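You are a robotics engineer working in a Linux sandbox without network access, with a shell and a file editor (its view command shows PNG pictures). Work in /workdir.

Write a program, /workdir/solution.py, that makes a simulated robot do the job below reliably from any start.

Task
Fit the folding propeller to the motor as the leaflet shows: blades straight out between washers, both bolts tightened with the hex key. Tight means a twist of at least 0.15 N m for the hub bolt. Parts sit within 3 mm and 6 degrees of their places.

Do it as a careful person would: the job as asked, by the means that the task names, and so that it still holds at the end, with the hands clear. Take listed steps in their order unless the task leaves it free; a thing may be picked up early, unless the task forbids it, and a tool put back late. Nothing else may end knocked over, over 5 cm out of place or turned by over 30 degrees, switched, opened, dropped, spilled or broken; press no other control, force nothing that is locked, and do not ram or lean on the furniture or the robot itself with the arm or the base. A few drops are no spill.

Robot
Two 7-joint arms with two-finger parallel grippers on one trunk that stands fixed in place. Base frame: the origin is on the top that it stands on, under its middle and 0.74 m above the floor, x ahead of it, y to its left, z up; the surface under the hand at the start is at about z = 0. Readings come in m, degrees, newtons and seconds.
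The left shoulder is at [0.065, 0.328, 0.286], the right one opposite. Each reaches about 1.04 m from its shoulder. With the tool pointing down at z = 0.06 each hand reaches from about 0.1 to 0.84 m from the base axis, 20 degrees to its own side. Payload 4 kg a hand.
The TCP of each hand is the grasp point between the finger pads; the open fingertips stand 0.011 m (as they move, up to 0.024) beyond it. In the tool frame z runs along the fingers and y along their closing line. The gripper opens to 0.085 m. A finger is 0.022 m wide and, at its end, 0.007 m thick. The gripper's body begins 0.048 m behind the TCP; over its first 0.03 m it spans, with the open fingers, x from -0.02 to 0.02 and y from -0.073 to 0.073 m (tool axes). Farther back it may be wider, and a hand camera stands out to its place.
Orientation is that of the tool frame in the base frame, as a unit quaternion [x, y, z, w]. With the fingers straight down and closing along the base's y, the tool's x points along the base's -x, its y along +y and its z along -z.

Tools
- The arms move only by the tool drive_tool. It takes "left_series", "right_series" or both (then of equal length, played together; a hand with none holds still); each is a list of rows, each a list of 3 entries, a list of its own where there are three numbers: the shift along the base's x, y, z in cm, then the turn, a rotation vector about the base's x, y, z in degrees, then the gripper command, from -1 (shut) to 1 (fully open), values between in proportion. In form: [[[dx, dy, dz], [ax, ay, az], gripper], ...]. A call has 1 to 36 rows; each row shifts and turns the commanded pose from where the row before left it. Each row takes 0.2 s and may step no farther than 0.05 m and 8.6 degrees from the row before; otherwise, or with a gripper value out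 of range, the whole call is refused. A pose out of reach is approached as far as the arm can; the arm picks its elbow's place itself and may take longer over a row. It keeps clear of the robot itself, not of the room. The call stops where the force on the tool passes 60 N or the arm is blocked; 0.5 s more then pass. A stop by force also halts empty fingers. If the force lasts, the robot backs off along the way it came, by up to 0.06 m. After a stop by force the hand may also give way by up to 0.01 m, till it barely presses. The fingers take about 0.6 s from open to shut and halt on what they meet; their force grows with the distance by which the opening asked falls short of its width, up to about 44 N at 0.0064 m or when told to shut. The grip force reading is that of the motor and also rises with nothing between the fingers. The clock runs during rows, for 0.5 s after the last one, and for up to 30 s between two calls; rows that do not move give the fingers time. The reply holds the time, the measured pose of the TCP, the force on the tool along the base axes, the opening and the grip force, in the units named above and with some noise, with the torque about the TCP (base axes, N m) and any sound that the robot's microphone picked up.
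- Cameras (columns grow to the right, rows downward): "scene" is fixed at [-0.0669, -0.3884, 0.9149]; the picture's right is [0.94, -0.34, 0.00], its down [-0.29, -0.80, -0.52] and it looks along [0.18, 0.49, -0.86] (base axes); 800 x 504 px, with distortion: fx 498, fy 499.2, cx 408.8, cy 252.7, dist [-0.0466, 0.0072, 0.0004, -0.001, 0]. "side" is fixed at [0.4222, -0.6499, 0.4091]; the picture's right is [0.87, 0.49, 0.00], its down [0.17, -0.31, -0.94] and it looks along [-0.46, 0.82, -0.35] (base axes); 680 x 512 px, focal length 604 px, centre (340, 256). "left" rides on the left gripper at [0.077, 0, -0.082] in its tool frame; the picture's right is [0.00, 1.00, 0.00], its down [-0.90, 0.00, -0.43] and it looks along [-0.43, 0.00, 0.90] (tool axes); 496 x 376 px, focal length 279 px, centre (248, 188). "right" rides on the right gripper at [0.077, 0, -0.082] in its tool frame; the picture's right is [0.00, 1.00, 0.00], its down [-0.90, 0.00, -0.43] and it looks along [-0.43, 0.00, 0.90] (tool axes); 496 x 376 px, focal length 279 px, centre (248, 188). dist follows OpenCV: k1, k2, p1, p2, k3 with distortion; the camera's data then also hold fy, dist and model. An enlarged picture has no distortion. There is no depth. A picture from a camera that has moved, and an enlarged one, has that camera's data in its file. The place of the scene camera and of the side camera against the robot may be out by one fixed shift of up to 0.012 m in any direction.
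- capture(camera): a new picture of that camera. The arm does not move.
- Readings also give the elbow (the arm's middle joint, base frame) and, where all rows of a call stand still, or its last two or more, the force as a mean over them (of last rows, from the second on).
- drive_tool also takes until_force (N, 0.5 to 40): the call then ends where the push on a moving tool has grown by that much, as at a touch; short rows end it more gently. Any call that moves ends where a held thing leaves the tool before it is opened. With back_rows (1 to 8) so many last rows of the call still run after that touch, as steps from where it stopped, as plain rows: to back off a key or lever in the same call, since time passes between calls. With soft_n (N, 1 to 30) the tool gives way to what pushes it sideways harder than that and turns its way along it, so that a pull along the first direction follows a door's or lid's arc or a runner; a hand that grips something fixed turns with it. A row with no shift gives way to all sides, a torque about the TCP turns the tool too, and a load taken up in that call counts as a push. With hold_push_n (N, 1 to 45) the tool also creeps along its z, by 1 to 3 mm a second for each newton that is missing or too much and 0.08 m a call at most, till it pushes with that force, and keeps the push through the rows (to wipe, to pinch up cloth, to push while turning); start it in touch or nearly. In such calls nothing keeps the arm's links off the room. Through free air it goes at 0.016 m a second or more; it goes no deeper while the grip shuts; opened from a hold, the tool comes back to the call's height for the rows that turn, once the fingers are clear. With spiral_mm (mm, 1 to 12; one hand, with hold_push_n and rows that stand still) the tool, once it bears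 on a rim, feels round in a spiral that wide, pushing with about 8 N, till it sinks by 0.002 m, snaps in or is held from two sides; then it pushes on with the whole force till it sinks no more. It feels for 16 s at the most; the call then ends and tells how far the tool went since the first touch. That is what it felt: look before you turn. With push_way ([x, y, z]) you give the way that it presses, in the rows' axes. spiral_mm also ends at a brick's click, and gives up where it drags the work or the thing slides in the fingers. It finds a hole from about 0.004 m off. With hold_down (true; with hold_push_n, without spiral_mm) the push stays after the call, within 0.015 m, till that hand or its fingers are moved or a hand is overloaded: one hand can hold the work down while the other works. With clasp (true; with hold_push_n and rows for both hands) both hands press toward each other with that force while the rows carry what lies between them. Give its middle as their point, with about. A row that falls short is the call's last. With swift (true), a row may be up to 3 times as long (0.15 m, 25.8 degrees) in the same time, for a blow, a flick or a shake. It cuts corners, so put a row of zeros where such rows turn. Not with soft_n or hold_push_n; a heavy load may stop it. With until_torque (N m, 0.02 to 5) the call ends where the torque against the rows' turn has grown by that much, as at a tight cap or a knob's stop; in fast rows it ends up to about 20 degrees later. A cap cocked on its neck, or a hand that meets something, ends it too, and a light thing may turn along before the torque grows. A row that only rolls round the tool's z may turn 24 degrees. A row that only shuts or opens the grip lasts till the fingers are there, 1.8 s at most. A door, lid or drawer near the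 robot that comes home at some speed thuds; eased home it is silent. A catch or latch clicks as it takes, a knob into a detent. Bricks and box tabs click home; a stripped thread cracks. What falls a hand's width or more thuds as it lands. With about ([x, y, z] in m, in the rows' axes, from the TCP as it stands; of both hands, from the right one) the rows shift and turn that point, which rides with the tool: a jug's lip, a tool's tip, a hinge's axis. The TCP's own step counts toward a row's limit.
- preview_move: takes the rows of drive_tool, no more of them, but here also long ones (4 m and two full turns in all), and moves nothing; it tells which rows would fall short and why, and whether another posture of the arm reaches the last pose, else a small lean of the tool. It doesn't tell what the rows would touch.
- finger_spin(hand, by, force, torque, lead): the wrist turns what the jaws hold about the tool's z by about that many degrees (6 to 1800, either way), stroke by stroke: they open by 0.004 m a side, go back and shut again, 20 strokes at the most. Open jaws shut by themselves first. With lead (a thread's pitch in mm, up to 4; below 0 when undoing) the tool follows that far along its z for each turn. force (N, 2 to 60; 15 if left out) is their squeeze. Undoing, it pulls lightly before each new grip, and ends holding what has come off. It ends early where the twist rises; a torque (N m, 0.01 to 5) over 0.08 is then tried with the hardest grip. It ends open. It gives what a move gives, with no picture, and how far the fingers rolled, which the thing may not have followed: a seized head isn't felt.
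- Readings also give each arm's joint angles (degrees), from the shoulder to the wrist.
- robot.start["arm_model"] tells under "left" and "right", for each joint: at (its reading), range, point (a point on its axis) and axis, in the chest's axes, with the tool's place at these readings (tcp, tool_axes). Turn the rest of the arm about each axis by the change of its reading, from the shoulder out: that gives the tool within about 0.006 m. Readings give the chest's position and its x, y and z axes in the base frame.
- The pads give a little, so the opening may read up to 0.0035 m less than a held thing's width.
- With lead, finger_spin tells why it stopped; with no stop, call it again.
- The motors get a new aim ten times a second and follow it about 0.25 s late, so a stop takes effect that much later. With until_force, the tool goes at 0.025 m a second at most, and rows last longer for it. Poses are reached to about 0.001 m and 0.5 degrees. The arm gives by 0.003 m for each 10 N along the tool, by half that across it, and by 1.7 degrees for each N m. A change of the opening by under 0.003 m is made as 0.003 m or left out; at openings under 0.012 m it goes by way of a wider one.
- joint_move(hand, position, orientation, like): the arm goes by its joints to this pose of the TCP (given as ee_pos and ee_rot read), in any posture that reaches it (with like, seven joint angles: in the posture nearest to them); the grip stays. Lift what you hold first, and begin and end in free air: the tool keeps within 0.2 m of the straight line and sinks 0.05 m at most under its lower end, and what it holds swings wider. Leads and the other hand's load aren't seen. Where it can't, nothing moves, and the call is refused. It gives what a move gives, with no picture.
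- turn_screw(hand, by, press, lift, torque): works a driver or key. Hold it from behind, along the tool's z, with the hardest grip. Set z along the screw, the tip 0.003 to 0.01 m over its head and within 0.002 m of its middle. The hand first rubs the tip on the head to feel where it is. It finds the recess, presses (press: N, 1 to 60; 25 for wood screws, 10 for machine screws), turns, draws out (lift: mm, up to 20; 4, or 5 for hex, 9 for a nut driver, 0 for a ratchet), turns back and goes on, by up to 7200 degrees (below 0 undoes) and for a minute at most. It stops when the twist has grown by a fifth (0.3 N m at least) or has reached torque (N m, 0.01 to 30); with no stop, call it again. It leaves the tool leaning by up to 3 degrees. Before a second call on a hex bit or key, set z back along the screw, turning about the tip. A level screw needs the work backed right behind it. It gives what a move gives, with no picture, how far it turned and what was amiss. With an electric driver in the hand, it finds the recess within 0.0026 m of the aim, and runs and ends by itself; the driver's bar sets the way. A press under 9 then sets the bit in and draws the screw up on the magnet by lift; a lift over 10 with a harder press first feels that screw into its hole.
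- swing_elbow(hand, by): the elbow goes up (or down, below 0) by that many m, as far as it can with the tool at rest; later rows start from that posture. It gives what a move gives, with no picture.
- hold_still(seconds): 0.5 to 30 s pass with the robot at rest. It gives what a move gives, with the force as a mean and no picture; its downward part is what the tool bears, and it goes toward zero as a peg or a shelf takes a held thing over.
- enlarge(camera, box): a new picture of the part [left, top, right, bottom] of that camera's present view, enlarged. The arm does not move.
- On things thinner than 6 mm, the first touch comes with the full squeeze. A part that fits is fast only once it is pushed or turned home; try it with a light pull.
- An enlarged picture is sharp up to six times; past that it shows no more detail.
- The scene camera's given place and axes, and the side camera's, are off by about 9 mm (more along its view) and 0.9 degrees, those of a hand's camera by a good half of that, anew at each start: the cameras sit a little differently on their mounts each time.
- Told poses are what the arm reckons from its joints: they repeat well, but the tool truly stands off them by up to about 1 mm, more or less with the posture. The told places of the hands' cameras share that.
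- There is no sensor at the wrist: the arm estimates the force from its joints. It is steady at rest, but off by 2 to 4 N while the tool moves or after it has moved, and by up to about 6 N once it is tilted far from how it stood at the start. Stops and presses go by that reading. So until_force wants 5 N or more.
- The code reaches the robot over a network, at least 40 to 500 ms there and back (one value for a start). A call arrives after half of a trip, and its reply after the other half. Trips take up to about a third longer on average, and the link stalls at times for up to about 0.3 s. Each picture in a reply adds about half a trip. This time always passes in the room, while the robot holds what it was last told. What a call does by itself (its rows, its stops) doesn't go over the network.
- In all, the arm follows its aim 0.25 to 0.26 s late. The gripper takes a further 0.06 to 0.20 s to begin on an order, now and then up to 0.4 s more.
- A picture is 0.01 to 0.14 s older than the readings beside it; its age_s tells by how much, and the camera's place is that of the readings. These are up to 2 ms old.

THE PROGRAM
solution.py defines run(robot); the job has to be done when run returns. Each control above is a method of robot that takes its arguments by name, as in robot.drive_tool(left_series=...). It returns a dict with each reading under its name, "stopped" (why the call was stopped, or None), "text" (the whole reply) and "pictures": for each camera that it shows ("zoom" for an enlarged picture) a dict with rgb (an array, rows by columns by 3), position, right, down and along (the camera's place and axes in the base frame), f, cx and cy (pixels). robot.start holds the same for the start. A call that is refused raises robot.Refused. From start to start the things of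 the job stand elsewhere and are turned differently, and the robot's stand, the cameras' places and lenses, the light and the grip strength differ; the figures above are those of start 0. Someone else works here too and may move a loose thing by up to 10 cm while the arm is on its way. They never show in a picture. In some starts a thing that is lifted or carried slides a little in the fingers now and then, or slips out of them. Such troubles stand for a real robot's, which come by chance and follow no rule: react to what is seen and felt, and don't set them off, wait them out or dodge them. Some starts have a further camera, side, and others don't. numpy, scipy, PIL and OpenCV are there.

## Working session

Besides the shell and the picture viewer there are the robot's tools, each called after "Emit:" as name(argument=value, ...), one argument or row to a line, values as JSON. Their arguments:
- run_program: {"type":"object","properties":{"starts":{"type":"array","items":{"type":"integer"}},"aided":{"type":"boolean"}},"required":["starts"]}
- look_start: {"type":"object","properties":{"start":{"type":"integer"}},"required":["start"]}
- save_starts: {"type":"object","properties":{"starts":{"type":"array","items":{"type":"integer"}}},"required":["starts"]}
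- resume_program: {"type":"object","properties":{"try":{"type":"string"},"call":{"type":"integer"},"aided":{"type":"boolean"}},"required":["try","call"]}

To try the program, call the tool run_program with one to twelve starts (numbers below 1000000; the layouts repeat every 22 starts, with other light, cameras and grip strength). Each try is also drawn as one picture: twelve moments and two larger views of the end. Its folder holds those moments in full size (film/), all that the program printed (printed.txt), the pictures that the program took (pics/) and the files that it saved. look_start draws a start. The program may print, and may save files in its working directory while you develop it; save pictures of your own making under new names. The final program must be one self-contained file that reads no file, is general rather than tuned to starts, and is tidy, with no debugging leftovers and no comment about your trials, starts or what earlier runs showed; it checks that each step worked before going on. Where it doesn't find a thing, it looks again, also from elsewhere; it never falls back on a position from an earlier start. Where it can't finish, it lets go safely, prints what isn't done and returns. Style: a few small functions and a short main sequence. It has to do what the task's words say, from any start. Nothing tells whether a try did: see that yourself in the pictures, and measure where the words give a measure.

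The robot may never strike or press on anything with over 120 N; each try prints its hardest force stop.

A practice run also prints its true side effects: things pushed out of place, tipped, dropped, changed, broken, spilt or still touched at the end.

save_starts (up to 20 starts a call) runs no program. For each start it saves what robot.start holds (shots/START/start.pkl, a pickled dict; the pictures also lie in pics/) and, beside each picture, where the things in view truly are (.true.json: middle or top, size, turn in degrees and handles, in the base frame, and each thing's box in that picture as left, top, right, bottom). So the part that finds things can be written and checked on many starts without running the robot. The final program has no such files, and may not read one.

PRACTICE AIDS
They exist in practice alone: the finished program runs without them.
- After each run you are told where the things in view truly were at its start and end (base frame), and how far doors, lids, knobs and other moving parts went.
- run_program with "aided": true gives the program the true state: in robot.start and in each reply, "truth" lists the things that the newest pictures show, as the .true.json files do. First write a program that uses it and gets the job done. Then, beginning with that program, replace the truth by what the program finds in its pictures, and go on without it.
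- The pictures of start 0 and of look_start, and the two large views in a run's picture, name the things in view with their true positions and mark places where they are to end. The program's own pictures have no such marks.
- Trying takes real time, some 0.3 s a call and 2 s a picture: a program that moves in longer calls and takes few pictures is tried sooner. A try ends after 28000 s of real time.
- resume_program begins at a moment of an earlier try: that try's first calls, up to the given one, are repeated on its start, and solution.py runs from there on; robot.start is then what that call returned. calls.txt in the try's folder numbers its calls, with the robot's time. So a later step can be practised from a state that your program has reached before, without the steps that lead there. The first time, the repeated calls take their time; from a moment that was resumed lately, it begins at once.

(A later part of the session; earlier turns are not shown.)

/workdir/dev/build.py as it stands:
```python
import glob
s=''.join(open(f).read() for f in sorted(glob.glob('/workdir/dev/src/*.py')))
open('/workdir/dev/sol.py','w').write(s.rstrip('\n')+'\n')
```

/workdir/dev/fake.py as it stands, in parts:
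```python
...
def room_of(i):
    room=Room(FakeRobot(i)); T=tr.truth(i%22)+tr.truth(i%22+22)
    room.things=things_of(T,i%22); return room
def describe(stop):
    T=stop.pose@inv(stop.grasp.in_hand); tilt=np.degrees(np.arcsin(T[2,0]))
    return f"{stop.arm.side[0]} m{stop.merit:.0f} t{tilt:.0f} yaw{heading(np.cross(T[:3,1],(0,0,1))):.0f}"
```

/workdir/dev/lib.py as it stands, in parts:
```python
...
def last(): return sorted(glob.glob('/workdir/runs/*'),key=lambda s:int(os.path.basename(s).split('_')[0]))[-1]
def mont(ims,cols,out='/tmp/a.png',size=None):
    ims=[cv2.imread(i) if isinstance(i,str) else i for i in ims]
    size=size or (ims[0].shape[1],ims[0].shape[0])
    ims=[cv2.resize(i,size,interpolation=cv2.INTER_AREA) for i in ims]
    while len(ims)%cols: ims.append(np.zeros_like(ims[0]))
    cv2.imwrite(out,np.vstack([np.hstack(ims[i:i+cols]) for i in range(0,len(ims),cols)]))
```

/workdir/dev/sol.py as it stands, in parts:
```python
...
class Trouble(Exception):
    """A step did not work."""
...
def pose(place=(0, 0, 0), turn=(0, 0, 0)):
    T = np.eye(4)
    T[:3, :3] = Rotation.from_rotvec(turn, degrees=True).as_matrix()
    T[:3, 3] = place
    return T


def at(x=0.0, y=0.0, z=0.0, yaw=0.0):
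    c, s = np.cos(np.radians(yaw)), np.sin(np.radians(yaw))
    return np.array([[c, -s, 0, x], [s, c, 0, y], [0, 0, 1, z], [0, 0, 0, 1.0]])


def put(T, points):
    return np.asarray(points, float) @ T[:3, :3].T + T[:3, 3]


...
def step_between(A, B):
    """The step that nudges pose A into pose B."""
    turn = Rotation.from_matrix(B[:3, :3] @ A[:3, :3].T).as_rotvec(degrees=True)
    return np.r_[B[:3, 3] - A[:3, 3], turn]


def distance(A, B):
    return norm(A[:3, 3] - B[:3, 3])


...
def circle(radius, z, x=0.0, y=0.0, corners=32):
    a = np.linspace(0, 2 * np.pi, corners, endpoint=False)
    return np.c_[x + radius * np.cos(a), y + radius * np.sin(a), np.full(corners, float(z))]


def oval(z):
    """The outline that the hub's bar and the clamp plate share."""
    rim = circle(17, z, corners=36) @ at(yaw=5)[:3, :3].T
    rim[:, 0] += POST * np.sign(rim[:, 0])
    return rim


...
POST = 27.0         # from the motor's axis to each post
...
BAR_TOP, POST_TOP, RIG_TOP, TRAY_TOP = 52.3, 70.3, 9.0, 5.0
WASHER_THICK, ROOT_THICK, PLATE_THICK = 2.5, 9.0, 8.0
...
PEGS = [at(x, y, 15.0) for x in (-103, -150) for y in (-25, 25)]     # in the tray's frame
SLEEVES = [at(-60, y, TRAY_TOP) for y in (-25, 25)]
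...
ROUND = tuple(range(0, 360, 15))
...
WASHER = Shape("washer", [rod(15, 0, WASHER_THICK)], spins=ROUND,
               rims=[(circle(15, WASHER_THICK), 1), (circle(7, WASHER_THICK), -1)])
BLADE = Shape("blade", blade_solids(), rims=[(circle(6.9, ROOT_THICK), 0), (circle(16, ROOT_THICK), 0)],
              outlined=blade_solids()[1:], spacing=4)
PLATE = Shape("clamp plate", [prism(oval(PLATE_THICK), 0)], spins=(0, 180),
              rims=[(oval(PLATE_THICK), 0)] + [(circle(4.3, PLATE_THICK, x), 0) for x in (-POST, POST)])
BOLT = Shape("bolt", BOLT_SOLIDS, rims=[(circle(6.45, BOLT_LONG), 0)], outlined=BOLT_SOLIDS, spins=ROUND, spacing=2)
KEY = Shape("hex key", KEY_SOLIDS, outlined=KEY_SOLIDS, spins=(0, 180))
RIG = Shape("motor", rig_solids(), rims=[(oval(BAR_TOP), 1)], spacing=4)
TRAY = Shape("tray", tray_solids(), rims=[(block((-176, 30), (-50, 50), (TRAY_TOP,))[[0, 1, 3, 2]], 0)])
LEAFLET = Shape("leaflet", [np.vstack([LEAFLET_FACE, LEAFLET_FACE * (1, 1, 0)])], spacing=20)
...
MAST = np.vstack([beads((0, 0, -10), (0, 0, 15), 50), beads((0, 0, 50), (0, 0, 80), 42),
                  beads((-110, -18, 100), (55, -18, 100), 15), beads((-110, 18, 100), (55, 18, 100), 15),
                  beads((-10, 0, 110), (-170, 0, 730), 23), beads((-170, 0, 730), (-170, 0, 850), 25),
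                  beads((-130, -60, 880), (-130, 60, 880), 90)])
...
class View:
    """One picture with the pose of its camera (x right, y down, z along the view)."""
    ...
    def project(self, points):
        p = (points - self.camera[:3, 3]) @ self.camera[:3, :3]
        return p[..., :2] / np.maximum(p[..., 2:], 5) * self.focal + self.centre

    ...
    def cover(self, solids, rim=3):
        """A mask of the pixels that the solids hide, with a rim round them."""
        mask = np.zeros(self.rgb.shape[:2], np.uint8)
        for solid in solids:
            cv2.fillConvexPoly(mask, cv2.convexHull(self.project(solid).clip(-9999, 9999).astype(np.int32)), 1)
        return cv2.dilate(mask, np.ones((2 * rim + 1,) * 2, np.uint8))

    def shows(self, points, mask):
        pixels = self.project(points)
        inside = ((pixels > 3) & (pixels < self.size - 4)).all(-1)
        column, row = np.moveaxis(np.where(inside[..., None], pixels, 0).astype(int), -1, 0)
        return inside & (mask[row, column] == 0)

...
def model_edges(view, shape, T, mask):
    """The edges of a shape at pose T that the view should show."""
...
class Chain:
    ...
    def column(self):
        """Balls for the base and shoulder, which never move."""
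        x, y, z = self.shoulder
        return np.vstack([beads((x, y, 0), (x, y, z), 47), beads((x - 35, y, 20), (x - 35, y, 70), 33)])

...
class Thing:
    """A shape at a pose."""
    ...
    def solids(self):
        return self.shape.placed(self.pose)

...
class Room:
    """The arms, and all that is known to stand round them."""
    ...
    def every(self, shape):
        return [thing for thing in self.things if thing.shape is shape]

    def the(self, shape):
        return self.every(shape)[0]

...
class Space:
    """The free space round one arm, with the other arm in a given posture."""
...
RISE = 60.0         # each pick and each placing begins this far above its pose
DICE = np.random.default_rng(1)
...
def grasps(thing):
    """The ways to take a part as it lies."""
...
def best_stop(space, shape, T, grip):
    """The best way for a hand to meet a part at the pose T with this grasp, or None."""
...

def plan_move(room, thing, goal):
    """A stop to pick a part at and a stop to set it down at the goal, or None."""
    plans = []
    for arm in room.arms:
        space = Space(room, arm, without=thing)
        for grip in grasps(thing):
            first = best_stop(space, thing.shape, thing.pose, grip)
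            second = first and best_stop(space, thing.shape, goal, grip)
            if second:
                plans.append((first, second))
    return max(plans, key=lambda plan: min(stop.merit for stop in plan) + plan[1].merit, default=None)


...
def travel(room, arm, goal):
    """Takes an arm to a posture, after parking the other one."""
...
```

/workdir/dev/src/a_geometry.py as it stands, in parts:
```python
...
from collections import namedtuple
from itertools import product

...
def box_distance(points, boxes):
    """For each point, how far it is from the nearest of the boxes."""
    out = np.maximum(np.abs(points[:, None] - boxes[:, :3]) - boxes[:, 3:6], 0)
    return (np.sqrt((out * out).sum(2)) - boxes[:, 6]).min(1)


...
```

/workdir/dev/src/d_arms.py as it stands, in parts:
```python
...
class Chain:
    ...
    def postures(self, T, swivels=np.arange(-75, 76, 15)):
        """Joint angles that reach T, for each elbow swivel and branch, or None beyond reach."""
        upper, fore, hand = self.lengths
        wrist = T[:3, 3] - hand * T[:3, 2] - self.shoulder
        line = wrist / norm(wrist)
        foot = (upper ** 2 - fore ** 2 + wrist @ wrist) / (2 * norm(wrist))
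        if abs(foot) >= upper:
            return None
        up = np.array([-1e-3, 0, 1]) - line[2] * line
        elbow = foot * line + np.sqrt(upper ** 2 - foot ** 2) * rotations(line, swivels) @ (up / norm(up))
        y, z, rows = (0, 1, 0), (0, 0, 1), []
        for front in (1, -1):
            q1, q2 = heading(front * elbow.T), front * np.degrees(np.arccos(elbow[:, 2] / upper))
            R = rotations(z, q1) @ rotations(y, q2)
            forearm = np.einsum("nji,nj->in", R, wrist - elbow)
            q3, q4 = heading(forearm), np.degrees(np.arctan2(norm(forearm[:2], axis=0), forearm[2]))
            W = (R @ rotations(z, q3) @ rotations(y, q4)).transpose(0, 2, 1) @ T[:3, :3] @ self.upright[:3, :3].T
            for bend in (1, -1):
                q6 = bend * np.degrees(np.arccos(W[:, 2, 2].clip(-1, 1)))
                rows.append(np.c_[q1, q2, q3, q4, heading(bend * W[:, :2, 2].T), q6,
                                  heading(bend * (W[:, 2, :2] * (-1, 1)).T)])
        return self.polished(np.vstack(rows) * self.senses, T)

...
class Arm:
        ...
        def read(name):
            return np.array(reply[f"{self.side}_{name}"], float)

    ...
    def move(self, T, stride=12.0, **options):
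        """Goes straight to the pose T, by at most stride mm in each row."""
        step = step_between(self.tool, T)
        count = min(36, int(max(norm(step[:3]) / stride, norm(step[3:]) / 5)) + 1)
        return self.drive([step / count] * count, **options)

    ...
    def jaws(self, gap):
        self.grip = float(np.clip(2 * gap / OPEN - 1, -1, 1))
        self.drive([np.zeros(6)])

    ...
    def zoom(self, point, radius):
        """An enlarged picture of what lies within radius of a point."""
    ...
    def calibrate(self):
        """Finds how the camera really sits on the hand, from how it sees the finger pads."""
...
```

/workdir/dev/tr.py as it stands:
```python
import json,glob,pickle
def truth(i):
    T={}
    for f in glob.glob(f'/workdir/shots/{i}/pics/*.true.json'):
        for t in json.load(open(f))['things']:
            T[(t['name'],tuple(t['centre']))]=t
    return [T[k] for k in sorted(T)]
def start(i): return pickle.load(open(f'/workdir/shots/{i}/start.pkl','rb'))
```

View /tmp/a.png

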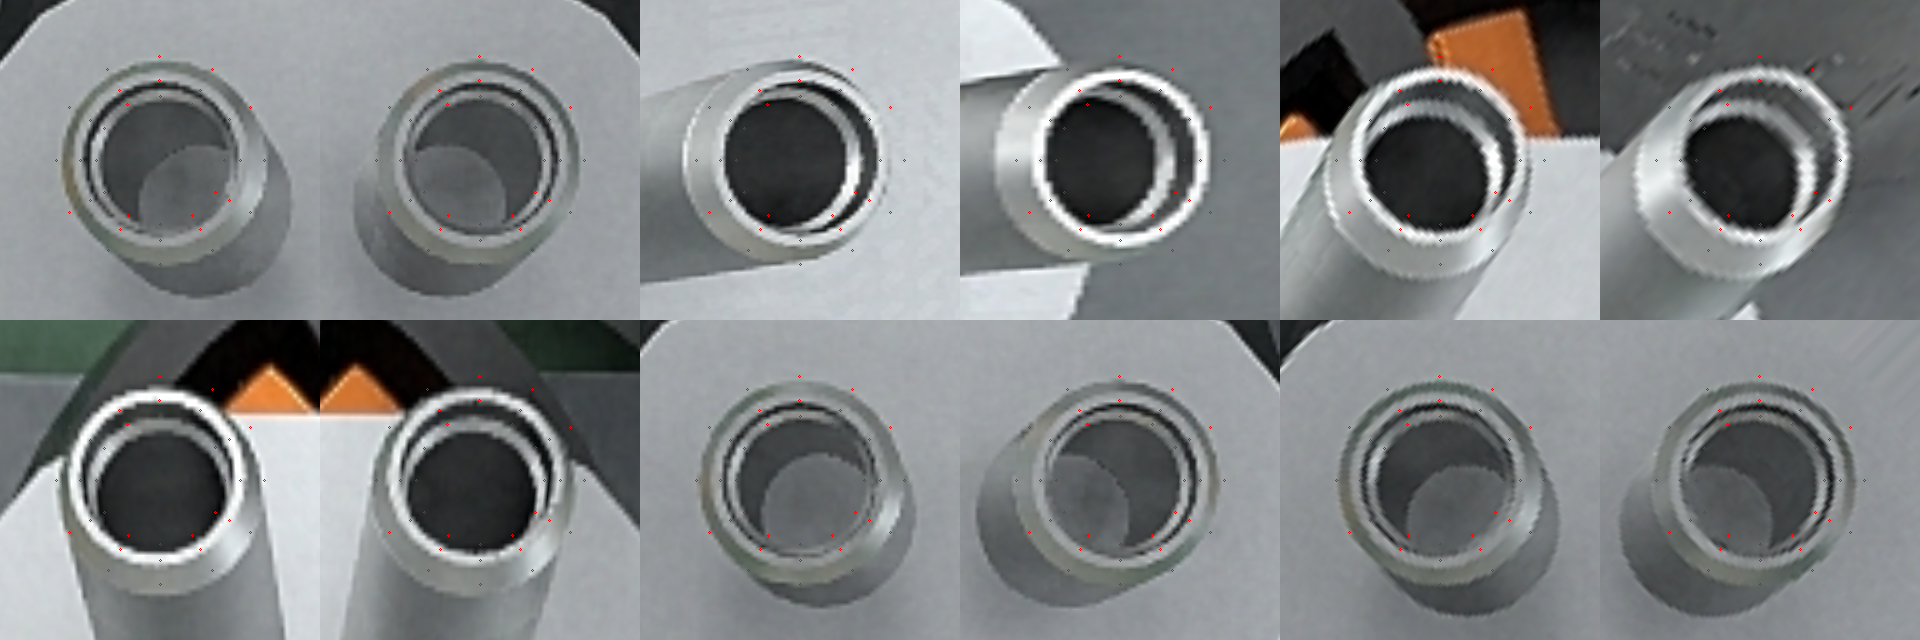

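```bash
cd /workdir; python3 - <<'EOF'
p='dev/src/b_shapes.py'
s=open(p).read()
s=s.replace("rims=[(oval(BAR_TOP), 1)], spacing=4)","spacing=4,\n            rims=[(oval(BAR_TOP), 1)] + [(circle(4.7, POST_TOP, x), -1) for x in (-POST, POST)])")
open(p,'w').write(s)
p='dev/src/d_arms.py'
s=open(p).read()
s=s.replace("np.arccos(elbow[:, 2] / upper)","np.arccos((elbow[:, 2] / upper).clip(-1, 1))")
open(p,'w').write(s)
EOF
cat > dev/src/h_handling.py <<'EOF'
# ---------------------------------------------------------------- handling

FLAT = (6, 6, 0.2, 0.05, 0.05, 4)       # the doubt in the pose of a thing that lies on a known level
ROUND_FLAT = (6, 6, 0.2, 0.05, 0.05, 0.01)


def focus(thing):
    """The point and the radius that a close picture of a thing should take in."""
    top = thing.shape.boxes[:, 2].max() if thing.shape is not BLADE else ROOT_THICK
    return put(thing.pose, (0, 0, top)), {BLADE: 70, PLATE: 55, KEY: 55}.get(thing.shape, 28)


def look_again(arm, thing):
    """Measures a lying thing from close by. Tells whether it is still there."""
    doubt = ROUND_FLAT if thing.shape.spins is ROUND else FLAT
    fit = match(arm.zoom(*focus(thing)), thing.shape, [thing.pose], 8, doubt)
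    if fit.quality > 0.55:
        thing.pose = fit.pose
    return fit.quality > 0.55


def pick(room, thing, stop):
    arm, grip = stop.arm, stop.grasp
    arm.jaws(grip.width + 12)
    travel(room, arm, stop.posture)
    thing.pose = stop.pose
    if not look_again(arm, thing):
        raise Trouble(f"the {thing.shape.name} is not where it was")
    tool = thing.pose @ inv(grip.in_hand)
    arm.move(at(z=12) @ tool)
    if arm.move(tool, stride=3, until_force=8):
        arm.move(at(z=RISE) @ tool)
        raise Trouble(f"the fingers met something above the {thing.shape.name}")
    arm.jaws(0)
    arm.part, arm.in_hand = thing, inv(arm.tool) @ thing.pose
    print("picked", thing.shape.name, "gap", arm.gap, "err", step_between(arm.tool, tool).round(2))
    arm.move(at(z=RISE) @ tool)


def line_up(room, arm, goal, height):
    """Brings the held part to a height above its goal, by a picture that shows both it and the hub."""
    rig, part = room.the(RIG), arm.part
    in_rig = inv(rig.pose) @ goal
    arm.move(at(z=height) @ goal @ inv(arm.in_hand))
    view = arm.zoom(put(rig.pose, (0, 0, POST_TOP)), 55)
    part.pose = arm.tool @ arm.in_hand
    held = match(view, part.shape, [part.pose], 4, (2, 2, 0.5, 2, 2, 0.01 if part.shape.spins is ROUND else 2))
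    part.pose = held.pose
    hidden = [solid for thing in room.things if thing is not rig and distance(thing.pose, rig.pose) < 100
              for solid in thing.solids()]
    hub = match(view, RIG, [rig.pose], 4, (3, 3, 0.05, 0.01, 0.01, 0.3), hidden)
    print("line up", part.shape.name, "held", step_between(arm.tool @ arm.in_hand, held.pose).round(2), round(held.quality, 2),
          "hub", step_between(rig.pose, hub.pose).round(2), round(hub.quality, 2), hub.seen, "gap", arm.gap)
    if held.quality > 0.5:
        arm.in_hand = inv(arm.tool) @ held.pose
    if hub.quality > 0.5:
        rig.pose = hub.pose
    return rig.pose @ in_rig


def let_go(arm):
    arm.part.pose, arm.part = arm.tool @ arm.in_hand, None
    arm.jaws(arm.gap + 10)
    arm.move(at(z=RISE) @ arm.tool)


EOF
cat > dev/dbg.py <<'EOF'
"""Development hooks: overlays of every match, and a pickle of every view."""
import sol,os,pickle,time
from sol import *
np.set_printoptions(precision=2,suppress=True,linewidth=170)
N=[0]
def overlay(view,shape,T,mask=None,im=None,col=(0,0,255),k=2):
    if im is None: im=cv2.resize(view.rgb[...,::-1].copy(),None,fx=k,fy=k,interpolation=cv2.INTER_LINEAR)
    rows=model_edges(view,shape,T,view.cover([]) if mask is None else mask)
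    for u,v in (view.project(put(T,rows[:,:3]))+.5)*k-.5: cv2.circle(im,(int(round(u)),int(round(v))),1,col,-1)
    return im
def slim(view): return dict(rgb=view.rgb,camera=view.camera.copy(),f=view.focal,cx=view.centre[0]+.5,cy=view.centre[1]+.5,hand=view.hand)
def unslim(d):
    v=View(d,d['camera']); v.hand=d['hand']; return v
_match=sol.match
def match(view,shape,guesses,reach,doubt,hidden=()):
    fit=_match(view,shape,guesses,reach,doubt,hidden)
    if view.focal>300 or os.environ.get('ALLDBG'):
        os.makedirs('dbg',exist_ok=True); N[0]+=1
        im=overlay(view,shape,fit.pose,view.cover([*view.hand,*hidden]))
        cv2.putText(im,'%d %s q%.2f n%d'%(N[0],shape.name,fit.quality,fit.seen),(5,28),0,1,(0,255,255),2)
        name='dbg/%03d_%s'%(N[0],shape.name.replace(' ','_'))
        cv2.imwrite(name+'.jpg',im)
        pickle.dump(dict(view=slim(view),guesses=guesses,reach=reach,doubt=doubt,hidden=list(hidden),fit=tuple(fit),shape=shape.name),open(name+'.pkl','wb'))
    return fit
def hook(): sol.match=match
EOF
cat > solution.py <<'EOF'
import sys,os; os.environ['OMP_NUM_THREADS']='1'; sys.path.insert(0,'/workdir/dev')
from fake import *
import dbg; dbg.hook()
import sol,pickle
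def run(robot):
    room=Room(robot); room.things=room_of(9).things
    room.things.append(Thing(LEAFLET,at(300,-250,0,0)))
    for arm in room.arms:
        arm.move(at(z=420-arm.tool[2,3])@arm.tool,stride=30); arm.calibrate()
        print(arm.side,step_between(arm.told_mount,arm.mount))
    rig=room.the(RIG)
    z=BAR_TOP; goals=[]
    for shape,th in ((WASHER,WASHER_THICK),(BLADE,ROOT_THICK),(WASHER,WASHER_THICK)):
        goals+=[(shape,at(yaw=a)@at(POST,0,z)) for a in (0,180)]; z+=th
    goals+=[(PLATE,at(z=z))]+[(BOLT,at(x,0,66)) for x in (POST,-POST)]
    done=[]
    for shape,g in goals[:2]+goals[3:4]:
        thing=[t for t in room.every(shape) if t not in done][0]; done.append(thing)
        a,b=plan_move(room,thing,rig.pose@g); arm=a.arm; print(describe(a),describe(b))
        pick(room,thing,a); travel(room,arm,b.posture)
        goal=b.pose
        for h in (POST_TOP+12-g[2,3],POST_TOP+3-g[2,3]): goal=sol.line_up(room,arm,goal,h)
        tool=goal@inv(arm.in_hand)
        arm.move(at(z=arm.tool[2,3]-tool[2,3])@tool)
        print(arm.move(at(z=2.5)@tool,stride=2,until_force=6),'part z',(arm.tool@arm.in_hand)[2,3],arm.force)
        let_go(arm); thing.pose=goal
        print('seen',look_again(arm,thing),step_between(goal,thing.pose))
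EOF
python3 dev/build.py; python3 -c "
import sys; sys.path.insert(0,'dev')
from tr import *
for i in (9,31):
  for t in truth(i): 
    if t['name'] in('leaflet',): print(t)
"; ls shots/9/pics
```

```text
000_left.json
000_left.png
000_left.true.json
000_right.json
000_right.png
000_right.true.json
000_scene.json
000_scene.png
000_scene.true.json
000_side.json
000_side.png
000_side.true.json
```

View /workdir/shots/9/pics/000_scene.png

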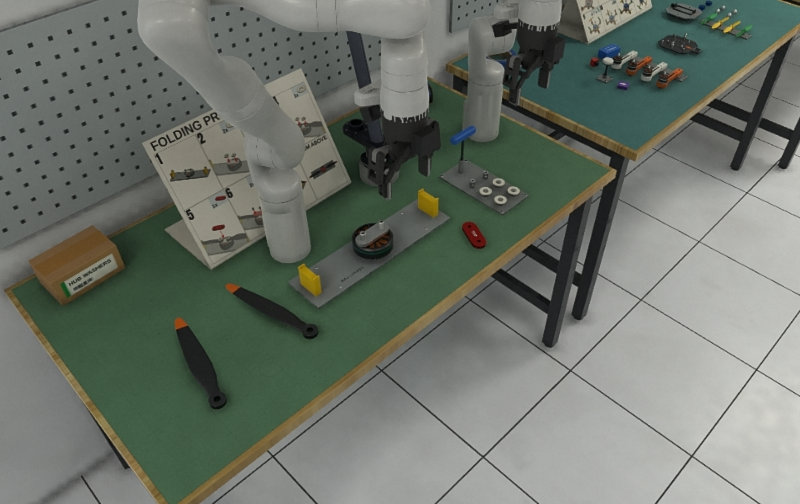

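```bash
cd /workdir; sed -i 's/Thing(LEAFLET,at(300,-250,0,0))/Thing(LEAFLET,at(-20,-260,0,180))/' solution.py
```

```text
(no output)
```

Emit:
run_program(
  starts=[9],
  aided=true,
)

```text
start 9: the program ran to its end; ended at 159 s after 84 calls; force stops 0; side effects: none; picture: runs/013_start9/film.png
truly, at the start (base frame, m): propeller blade middle [0.175, -0.471, 0.007], turned -169.0 degrees; nylon washer middle [0.295, 0.125, 0.016], turned 90.0 degrees; nylon washer middle [0.248, 0.125, 0.016], turned 90.0 degrees; propeller blade middle [0.183, -0.648, 0.007], turned 168.0 degrees; nylon washer middle [0.295, 0.175, 0.016], turned 90.0 degrees; nylon washer middle [0.248, 0.175, 0.016], turned 90.0 degrees; clamp plate middle [0.324, -0.004, 0.004], turned -25.0 degrees; hub bolt middle [0.205, 0.125, 0.015], turned 90.0 degrees; hub bolt middle [0.205, 0.175, 0.015], turned 90.0 degrees; t-handle hex key middle [0.145, 0.15, 0.066], turned 90.0 degrees
truly, at the end (base frame, m): propeller blade middle [0.198, -0.337, 0.061], turned -88.0 degrees; nylon washer middle [0.295, 0.125, 0.016], turned 90.0 degrees; nylon washer middle [0.195, -0.173, 0.053], turned 154.0 degrees; propeller blade middle [0.183, -0.648, 0.007], turned 168.0 degrees; nylon washer middle [0.295, 0.175, 0.016], turned 90.0 degrees; nylon washer middle [0.195, -0.227, 0.053], turned 161.0 degrees; clamp plate middle [0.324, -0.004, 0.004], turned -25.0 degrees; hub bolt middle [0.205, 0.125, 0.015], turned 90.0 degrees; hub bolt middle [0.205, 0.175, 0.015], turned 90.0 degrees; leaflet middle [-0.112, -0.288, 0.133], turned 92.0 degrees; t-handle hex key middle [0.145, 0.15, 0.066], turned 90.0 degrees
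left [ 4.21 -3.48  3.38 -0.14 -0.46 -0.31]
right [ 4.3  -0.67 -0.34  0.39  0.42 -0.52]
l m29 t25 yaw30 l m29 t25 yaw90
picked washer gap 27.900000000000002 err [ 0.01 -0.02 -0.69 -0.13 -0.17 -0.25]
line up washer held [-0.1  -0.84  0.13  0.32  0.07 -0.  ] 0.85 hub [0.88 0.2  0.01 0.   0.   0.09] 0.94 140 gap 27.900000000000002
line up washer held [-0.02 -0.01  0.06  0.71  0.37 -0.  ] 0.83 hub [-0.06  0.02  0.01  0.   -0.   -0.02] 0.95 132 gap 27.900000000000002
None part z 54.75930387692719 [-0.3  0.6  0.2]
seen True [-0.17 -0.24  0.07  0.   -0.    0.  ]
l m29 t25 yaw15 l m28 t25 yaw90
picked washer gap 27.900000000000002 err [-0.46 -0.51 -1.14  0.04 -0.04  0.28]
line up washer held [ 0.3  -1.08  0.2   0.98 -0.36  0.  ] 0.67 hub [ 0.02 -0.15  0.01  0.    0.    0.  ] 0.94 69 gap 27.900000000000002
line up washer held [-0.05 -0.08  0.16  0.42 -1.28  0.  ] 0.77 hub [0.02 0.24 0.01 0.   0.   0.04] 1.0 58 gap 27.900000000000002
None part z 55.2814134886592 [0.  0.9 1.2]
seen True [ 0.2  -0.04  0.02  0.   -0.   -0.  ]
r m28 t25 yaw11 r m27 t25 yaw90
picked blade gap 31.9 err [-0.54  0.23 -0.33  0.17  0.32 -0.22]
line up blade held [ 0.42 -0.07 -0.05 -1.73  0.15 -0.62] 0.76 hub [-0.69  0.03 -0.   -0.   -0.    0.09] 0.96 48 gap 31.9
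line up blade held [-0.04 -0.06 -0.03 -1.42  0.25  0.09] 0.79 hub [-0.13 -0.18 -0.   -0.   -0.    0.03] 0.98 48 gap 31.9
None part z 57.260901180953596 [ 1.5 -0.2 -0.7]
seen False [0. 0. 0. 0. 0. 0.]
```

```bash
cd /workdir; python3 -c "
import sys; sys.path.insert(0,'dev')
from lib import *
f=sorted(glob.glob(last()+'/dbg/*.jpg'))
print(len(f))
mont(f[2:8]+f[-6:],4,size=(496,376))
"
```

```text
22
```

View /tmp/a.png

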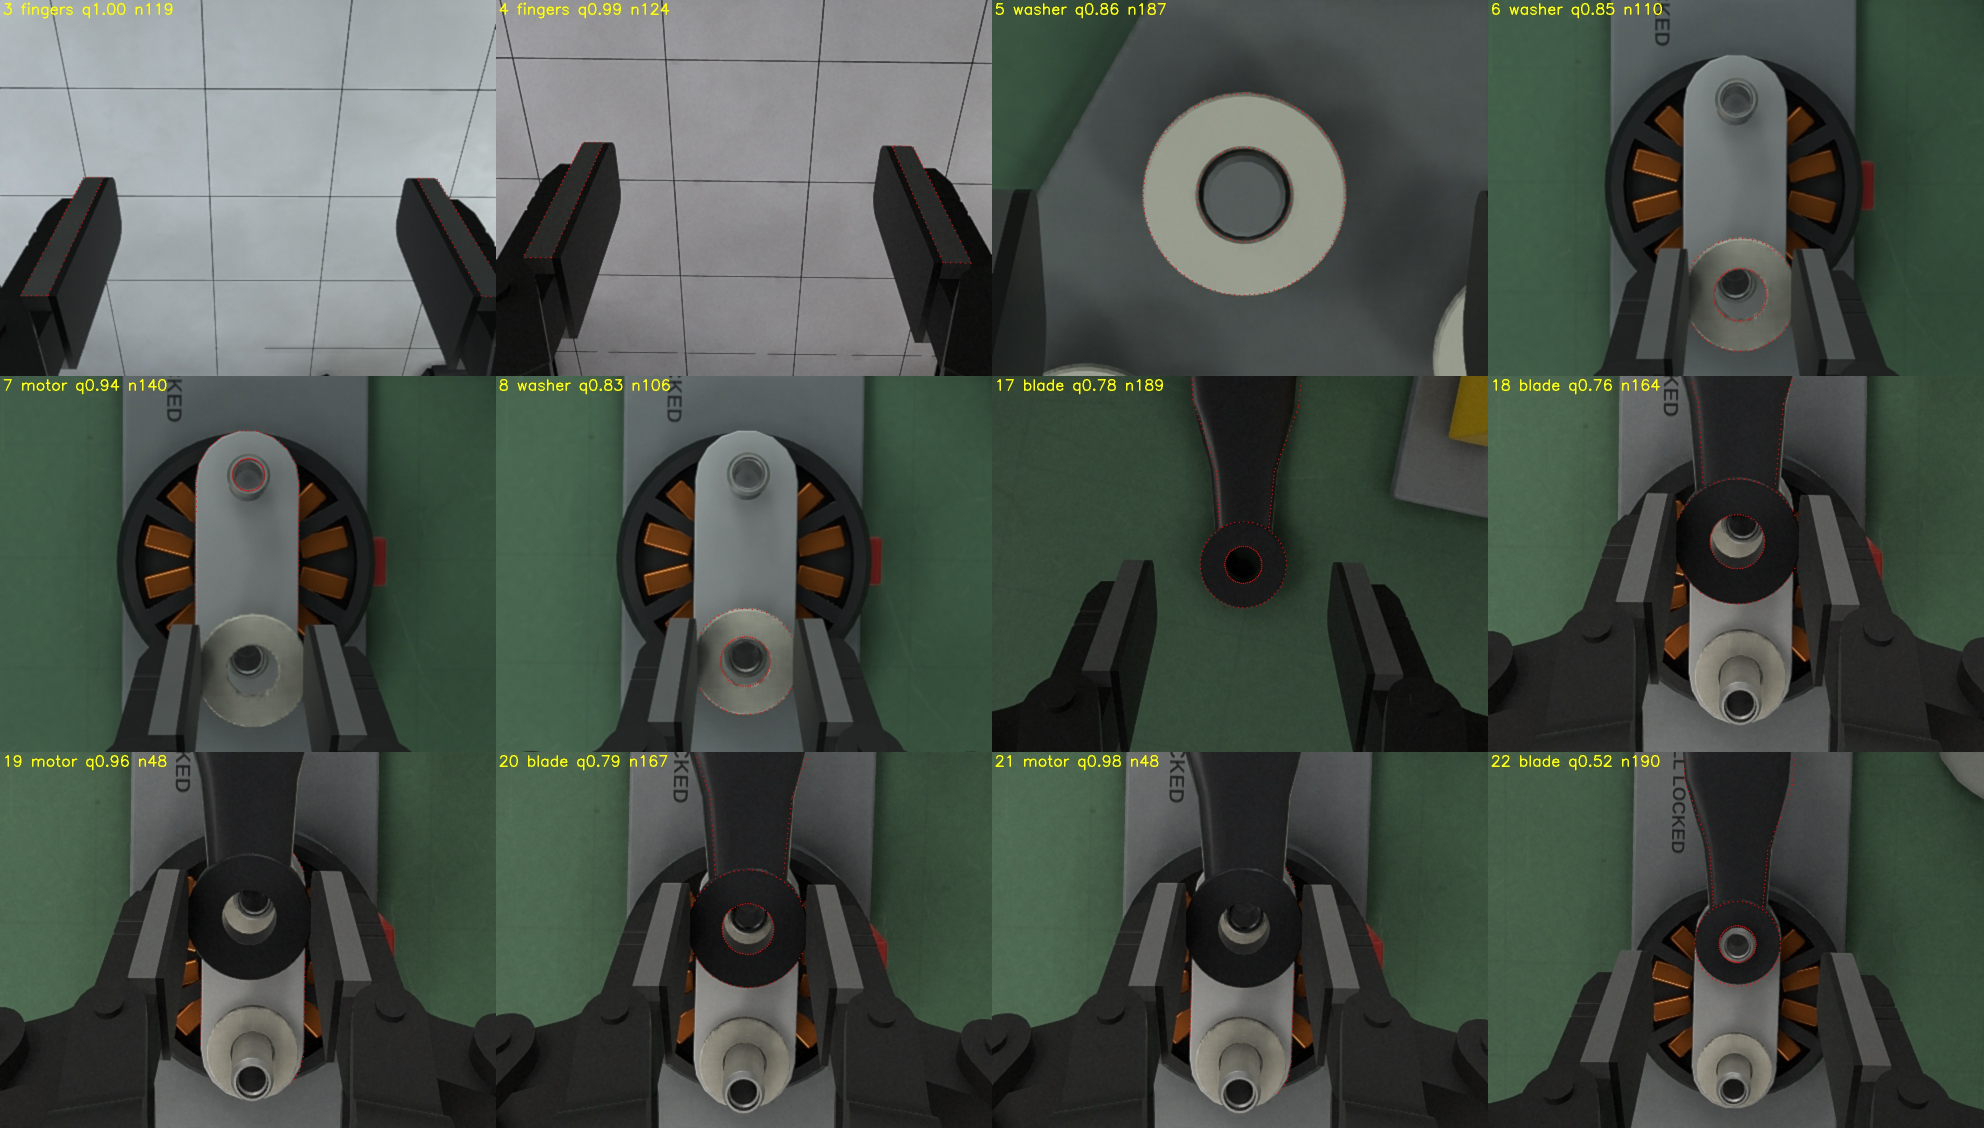

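```bash
cd /workdir; python3 - <<'EOF'
p='dev/src/c_pictures.py'
s=open(p).read()
s=s.replace('''        """A mask of the pixels that the solids hide, with a rim round them."""
        mask = np.zeros(self.rgb.shape[:2], np.uint8)
        for solid in solids:
            cv2.fillConvexPoly(mask, cv2.convexHull(self.project(solid).clip(-9999, 9999).astype(np.int32)), 1)
''','''        """For each pixel, the top height of the solids that it shows, with a rim round them."""
        mask = np.zeros(self.rgb.shape[:2], np.float32)
        for solid in sorted(solids, key=lambda s: s[:, 2].max()):
            outline = cv2.convexHull(self.project(solid).clip(-9999, 9999).astype(np.int32))
            cv2.fillConvexPoly(mask, outline, max(solid[:, 2].max(), 0.1))
''').replace('''    def shows(self, points, mask):
''','''    def shows(self, points, mask):
        """Which points are in the picture and not under something in the mask."""
''').replace("return inside & (mask[row, column] == 0)","return inside & (mask[row, column] <= np.maximum(points[..., 2], 0))")
open(p,'w').write(s)
p='dev/src/f_planning.py'
s=open(p).read()
s=s.replace('''def plan_move(room, thing, goal):
    """A stop to pick a part at and a stop to set it down at the goal, or None."""
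    plans = []
    for arm in room.arms:
        space = Space(room, arm, without=thing)
        for grip in grasps(thing):
            first = best_stop(space, thing.shape, thing.pose, grip)
            second = first and best_stop(space, thing.shape, goal, grip)
            if second:
                plans.append((first, second))
    return max(plans, key=lambda plan: min(stop.merit for stop in plan) + plan[1].merit, default=None)
''','''def stops_at(spaces, shape, T, choices):
    """The stops at the pose T for each pair of arm and grasp that can make one."""
    return [stop for arm, grip in choices if (stop := best_stop(spaces[arm], shape, T, grip))]


def best_pair(spaces, shape, stops, T):
    """Of the stops that can be followed by one at T, the best with its follower; or None."""
    pairs = [(first, second) for first in stops for second in stops_at(spaces, shape, T, [first[1:3]])]
    return max(pairs, key=lambda pair: min(stop.merit for stop in pair) + pair[1].merit, default=None)


def resting_places(room, thing):
    """Free places where a part can be put down to be taken anew."""
    if thing.shape in (WASHER, BOLT):
        places = [room.the(TRAY).pose @ T for T in (PEGS if thing.shape is WASHER else SLEEVES)]
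        return [T for T in places if all(distance(T, t.pose) > 12 for t in room.every(thing.shape) if t is not thing)]
    balls = np.vstack([MAST, *(arm.chain.column() for arm in room.arms),
                       *(t.balls(0) for t in room.things if t is not thing)])
    places = [at(*DICE.uniform((60, -450, 0, 0), (380, 450, 0, 360))) for _ in range(1500)]
    return (T for T in places if room.is_bare(put(T, thing.shape.points[::5]))
            and box_distance(put(inv(T), balls[:, :3]), thing.shape.boxes).__sub__(balls[:, 3]).min() > 20)


def plan_move(room, thing, goal):
    """A stop to pick a part at and a stop to set it down: at the goal, or else at a place on the way."""
    spaces = {arm: Space(room, arm, without=thing) for arm in room.arms}
    picks = stops_at(spaces, thing.shape, thing.pose, product(room.arms, grasps(thing)))
    direct = best_pair(spaces, thing.shape, picks, goal)
    if direct:
        return direct
    finishes = stops_at(spaces, thing.shape, goal, product(room.arms, grasps(Thing(thing.shape, goal))))
    relays = []
    for place in islice(resting_places(room, thing), 60):
        onward = best_pair(spaces, thing.shape, finishes, place)
        there = onward and best_pair(spaces, thing.shape, picks, place)
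        if there:
            relays.append((min(stop.merit for stop in there + onward), there))
        if len(relays) == 5:
            break
    if not relays:
        raise Trouble(f"neither arm can bring the {thing.shape.name} to its place")
    return max(relays, key=lambda relay: relay[0])[1]
''').replace("and box_distance(put(inv(T), balls[:, :3]), thing.shape.boxes).__sub__(balls[:, 3]).min() > 20)","and min(box_distance(put(inv(T), balls[:, :3]), thing.shape.boxes) - balls[:, 3]) > 20)")
open(p,'w').write(s)
p='dev/src/a_geometry.py'
s=open(p).read()
s=s.replace("import product","import islice, product")
open(p,'w').write(s)
EOF
cat >> dev/dbg.py <<'EOF'
import copyreg
SH={s.name:s for s in vars(sol).values() if isinstance(s,Shape)}
def shape_named(n): return SH[n]
copyreg.pickle(Shape,lambda s:(shape_named,(s.name,)))
copyreg.pickle(View,lambda v:(unslim,(slim(v),)))
class Counting:
    """Counts calls so that a checkpoint knows where to resume."""
    def __init__(s,robot,n=0): s.r=robot; s.n=n; s.start=robot.start; s.Refused=robot.Refused; s.last=None
    def __getattr__(s,name):
        if name.startswith('__'): raise AttributeError(name)
        f=getattr(s.r,name)
        def g(**k):
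            s.n+=1; s.last=f(**k); return s.last
        return g
    def __reduce__(s): return (int,(s.n,))
def save(room,tag,**extra):
    pickle.dump((room,extra),open(f'state_{tag}.pkl','wb')); print('checkpoint',tag,'call',room.arms[0].robot.n)
def load(robot,path):
    room,extra=pickle.load(open(path,'rb')); r=Counting(robot,room.arms[0].robot)
    for arm in room.arms: arm.robot=r
    return room,extra
EOF
cat >> dev/fake.py <<'EOF'
Room.is_bare=lambda self,p: p[:,0].min()>20 and p[:,0].max()<370
EOF
cat > solution.py <<'EOF'
import sys,os; os.environ['OMP_NUM_THREADS']='1'; sys.path.insert(0,'/workdir/dev')
from fake import *
import dbg; dbg.hook()
import sol,pickle
def run(robot):
    robot=dbg.Counting(robot)
    room=Room(robot); room.things=room_of(9).things
    room.things.append(Thing(LEAFLET,at(-112,-288,0,182)@at(-96.5)))
    for arm in room.arms:
        arm.move(at(z=420-arm.tool[2,3])@arm.tool,stride=30); arm.calibrate()
    rig=room.the(RIG)
    z=BAR_TOP; goals=[]
    for shape,th in ((WASHER,WASHER_THICK),(BLADE,ROOT_THICK),(WASHER,WASHER_THICK)):
        goals+=[(shape,at(yaw=a)@at(POST,0,z)) for a in (0,180)]; z+=th
    goals+=[(PLATE,at(z=z))]+[(BOLT,at(x,0,66)) for x in (POST,-POST)]
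    done=[]
    for k,(shape,g) in enumerate(goals[:7]):
        thing=[t for t in room.every(shape) if t not in done][0]; done.append(thing)
        while True:
            a,b=plan_move(room,thing,rig.pose@g); arm=a.arm; print(describe(a),describe(b),b.pose[:3,3])
            pick(room,thing,a); travel(room,arm,b.posture)
            if b.pose[2,3]>40: break
            arm.move(at(z=12)@b.pose@inv(arm.in_hand)); arm.move(at(z=1)@b.pose@inv(arm.in_hand),stride=3,until_force=6); let_go(arm); thing.pose=b.pose
        goal=b.pose
        for h in (POST_TOP+4-g[2,3],): goal=sol.line_up(room,arm,goal,h)
        tool=goal@inv(arm.in_hand)
        arm.move(at(z=arm.tool[2,3]-tool[2,3])@tool)
        if k==6: dbg.save(room,'plate')
        print(arm.move(at(z=2.5 if shape is WASHER else -3)@tool,stride=2,until_force=6),'part z',(arm.tool@arm.in_hand)[2,3],arm.force)
        let_go(arm); thing.pose=goal
        print('seen',look_again(arm,thing),step_between(goal,thing.pose))
        dbg.save(room,k,done=done)
EOF
python3 dev/build.py
```

```text
(no output)
```

Emit:
run_program(
  starts=[9],
  aided=true,
)

```text
start 9: the program ran to its end; ended at 434 s after 181 calls; force stops 0; side effects: none; picture: runs/014_start9/film.png
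truly, at the start (base frame, m): propeller blade middle [0.175, -0.471, 0.007], turned -169.0 degrees; nylon washer middle [0.295, 0.125, 0.016], turned 90.0 degrees; nylon washer middle [0.248, 0.125, 0.016], turned 90.0 degrees; propeller blade middle [0.183, -0.648, 0.007], turned 168.0 degrees; nylon washer middle [0.295, 0.175, 0.016], turned 90.0 degrees; nylon washer middle [0.248, 0.175, 0.016], turned 90.0 degrees; clamp plate middle [0.324, -0.004, 0.004], turned -25.0 degrees; hub bolt middle [0.205, 0.125, 0.015], turned 90.0 degrees; hub bolt middle [0.205, 0.175, 0.015], turned 90.0 degrees; t-handle hex key middle [0.145, 0.15, 0.066], turned 90.0 degrees
truly, at the end (base frame, m): propeller blade middle [0.195, -0.063, 0.061], turned 90.0 degrees; nylon washer middle [0.011, -0.079, 0.001], turned -15.0 degrees; nylon washer middle [0.195, -0.173, 0.053], turned 157.0 degrees; propeller blade middle [0.197, -0.336, 0.061], turned -89.0 degrees; nylon washer middle [0.196, -0.226, 0.066], turned -175.0 degrees; nylon washer middle [0.195, -0.227, 0.053], turned 161.0 degrees; clamp plate middle [0.193, -0.203, 0.074], turned -89.0 degrees; hub bolt middle [0.205, 0.125, 0.015], turned 90.0 degrees; hub bolt middle [0.205, 0.175, 0.015], turned 90.0 degrees; leaflet middle [-0.112, -0.288, 0.133], turned 92.0 degrees; t-handle hex key middle [0.145, 0.15, 0.066], turned 90.0 degrees

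l m28 t25 yaw-179 l m30 t25 yaw90 [ 196.11 -172.76   54.83]
picked blade gap 33.300000000000004 err [-0.39  0.4  -0.31  0.65 -0.04  0.29]
line up blade held [-2.25  1.32  0.26  0.56 -0.26  0.09] 0.53 hub [-0.24 -0.1   0.01  0.   -0.   -0.08] 0.89 132 gap 33.300000000000004
stopped in row 9 (left hand): the force on the tool changed by as much as was asked; the commanded pose now lies on the row's line, as far along as the tool got part z 62.79946850215556 [-0.6  1.4 -0.4]
seen False [0. 0. 0. 0. 0. 0.]
checkpoint 2 call 100
r m27 t25 yaw-12 r m27 t25 yaw90 [ 195.9  -226.86   54.84]
picked blade gap 31.9 err [-0.07 -0.07 -0.93  0.04 -0.11  0.42]
line up blade held [-0.15 -0.27 -0.29 -1.73  0.56 -0.99] 0.8 hub [-0.63  0.55  0.    0.   -0.    0.22] 0.6 94 gap 31.9
None part z 54.053503415287025 [-2.4  1.9  4.3]
seen True [-0.01  0.57 -0.02 -0.   -0.    0.48]
checkpoint 3 call 125
l m30 t25 yaw-120 l m29 t25 yaw105 [ 195.17 -172.31   63.84]
picked washer gap 27.599999999999998 err [ 0.03  0.3   0.14  0.17 -0.2  -0.14]
line up washer held [-0.32  0.26 -0.13 -1.06  0.68 -0.  ] 0.54 hub [ 0.87 -0.86  0.01 -0.   -0.   -0.25] 0.92 100 gap 27.599999999999998
stopped in row 5 (left hand): the force on the tool changed by as much as was asked; the commanded pose now lies on the row's line, as far along as the tool got part z 79.42959833927095 [-0.5  1.9  1.2]
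seen False [0. 0. 0. 0. 0. 0.]
checkpoint 4 call 148
l m30 t25 yaw30 l m28 t25 yaw120 [ 196.12 -227.17   63.85]
picked washer gap 27.900000000000002 err [ 0.52  0.34 -0.5  -0.2  -0.05  0.12]
line up washer held [ 0.39 -1.22  0.15  1.47  0.32  0.  ] 0.75 hub [-0.27 -0.67  0.    0.    0.    0.18] 0.83 29 gap 27.900000000000002
stopped in row 5 (left hand): the force on the tool changed by as much as was asked; the commanded pose now lies on the row's line, as far along as the tool got part z 68.69203336474939 [-1.6  0.5  0.8]
seen True [0.37 0.88 0.23 0.   0.   0.  ]
checkpoint 5 call 165
l m27 t25 yaw155 l m31 t25 yaw90 [ 195.87 -200.84   66.35]
picked clamp plate gap 34.0 err [ 0.17 -0.22 -1.25 -0.01 -0.15  0.41]
line up clamp plate held [ 0.03  2.72 -0.18  9.42  0.37 -0.26] 0.76 hub [0. 0. 0. 0. 0. 0.] 0.0 0 gap 34.0
checkpoint plate call 177
stopped in row 4 (left hand): the force on the tool changed by as much as was asked; the commanded pose now lies on the row's line, as far along as the tool got part z 75.88452181691885 [-0.5 -0.5  2.2]
seen True [-1.91 -1.34  0.13  0.    0.    0.9 ]
checkpoint 6 call 181
```

```bash
cd /workdir; head -30 runs/014_start9/printed.txt; python3 -c "
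import sys; sys.path.insert(0,'dev')
from lib import *
f=sorted(glob.glob(last()+'/dbg/*.jpg'))
print(len(f))
mont(f[12:17]+f[-15:],5,size=(400,303))
"
```

```text
l m29 t25 yaw30 l m29 t25 yaw90 [ 195.  -173.    52.3]
picked washer gap 27.900000000000002 err [-0.62 -0.26  0.02 -0.21  0.09  0.25]
line up washer held [ 0.14 -0.96  0.13  1.25 -0.27 -0.  ] 0.91 hub [1.24 0.3  0.01 0.   0.   0.03] 0.93 135 gap 27.900000000000002
None part z 55.42675736244957 [-1.9  2.3  1.3]
seen True [-0.18 -0.29  0.07  0.   -0.    0.  ]
checkpoint 0 call 35
l m29 t25 yaw15 l m28 t25 yaw90 [ 196.25 -226.7    52.31]
picked washer gap 28.299999999999997 err [-0.35  0.12 -0.3  -0.05  0.28  0.05]
line up washer held [ 0.97 -0.62  0.27  1.17 -1.13 -0.  ] 0.74 hub [-0.09 -0.06  0.02  0.   -0.    0.05] 0.93 95 gap 28.299999999999997
None part z 55.42617748764263 [-0.8  0.4  1.5]
seen True [ 0.18 -0.33  0.05  0.   -0.    0.  ]
checkpoint 1 call 52
r m28 t25 yaw11 r m28 t25 yaw1 [ 265.28 -107.12    0.  ]
picked blade gap 31.9 err [-0.05  0.04  0.77  0.03 -0.05  0.16]
l m28 t25 yaw-179 l m30 t25 yaw90 [ 196.11 -172.76   54.83]
picked blade gap 33.300000000000004 err [-0.39  0.4  -0.31  0.65 -0.04  0.29]
line up blade held [-2.25  1.32  0.26  0.56 -0.26  0.09] 0.53 hub [-0.24 -0.1   0.01  0.   -0.   -0.08] 0.89 132 gap 33.300000000000004
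stopped in row 9 (left hand): the force on the tool changed by as much as was asked; the commanded pose now lies on the row's line, as far along as the tool got part z 62.79946850215556 [-0.6  1.4 -0.4]
seen False [0. 0. 0. 0. 0. 0.]
checkpoint 2 call 100
r m27 t25 yaw-12 r m27 t25 yaw90 [ 195.9  -226.86   54.84]
picked blade gap 31.9 err [-0.07 -0.07 -0.93  0.04 -0.11  0.42]
line up blade held [-0.15 -0.27 -0.29 -1.73  0.56 -0.99] 0.8 hub [-0.63  0.55  0.    0.   -0.    0.22] 0.6 94 gap 31.9
None part z 54.053503415287025 [-2.4  1.9  4.3]
seen True [-0.01  0.57 -0.02 -0.   -0.    0.48]
checkpoint 3 call 125
l m30 t25 yaw-120 l m29 t25 yaw105 [ 195.17 -172.31   63.84]
picked washer gap 27.599999999999998 err [ 0.03  0.3   0.14  0.17 -0.2  -0.14]
line up washer held [-0.32  0.26 -0.13 -1.06  0.68 -0.  ] 0.54 hub [ 0.87 -0.86  0.01 -0.   -0.   -0.25] 0.92 100 gap 27.599999999999998
stopped in row 5 (left hand): the force on the tool changed by as much as was asked; the commanded pose now lies on the row's line, as far along as the tool got part z 79.42959833927095 [-0.5  1.9  1.2]
33
```

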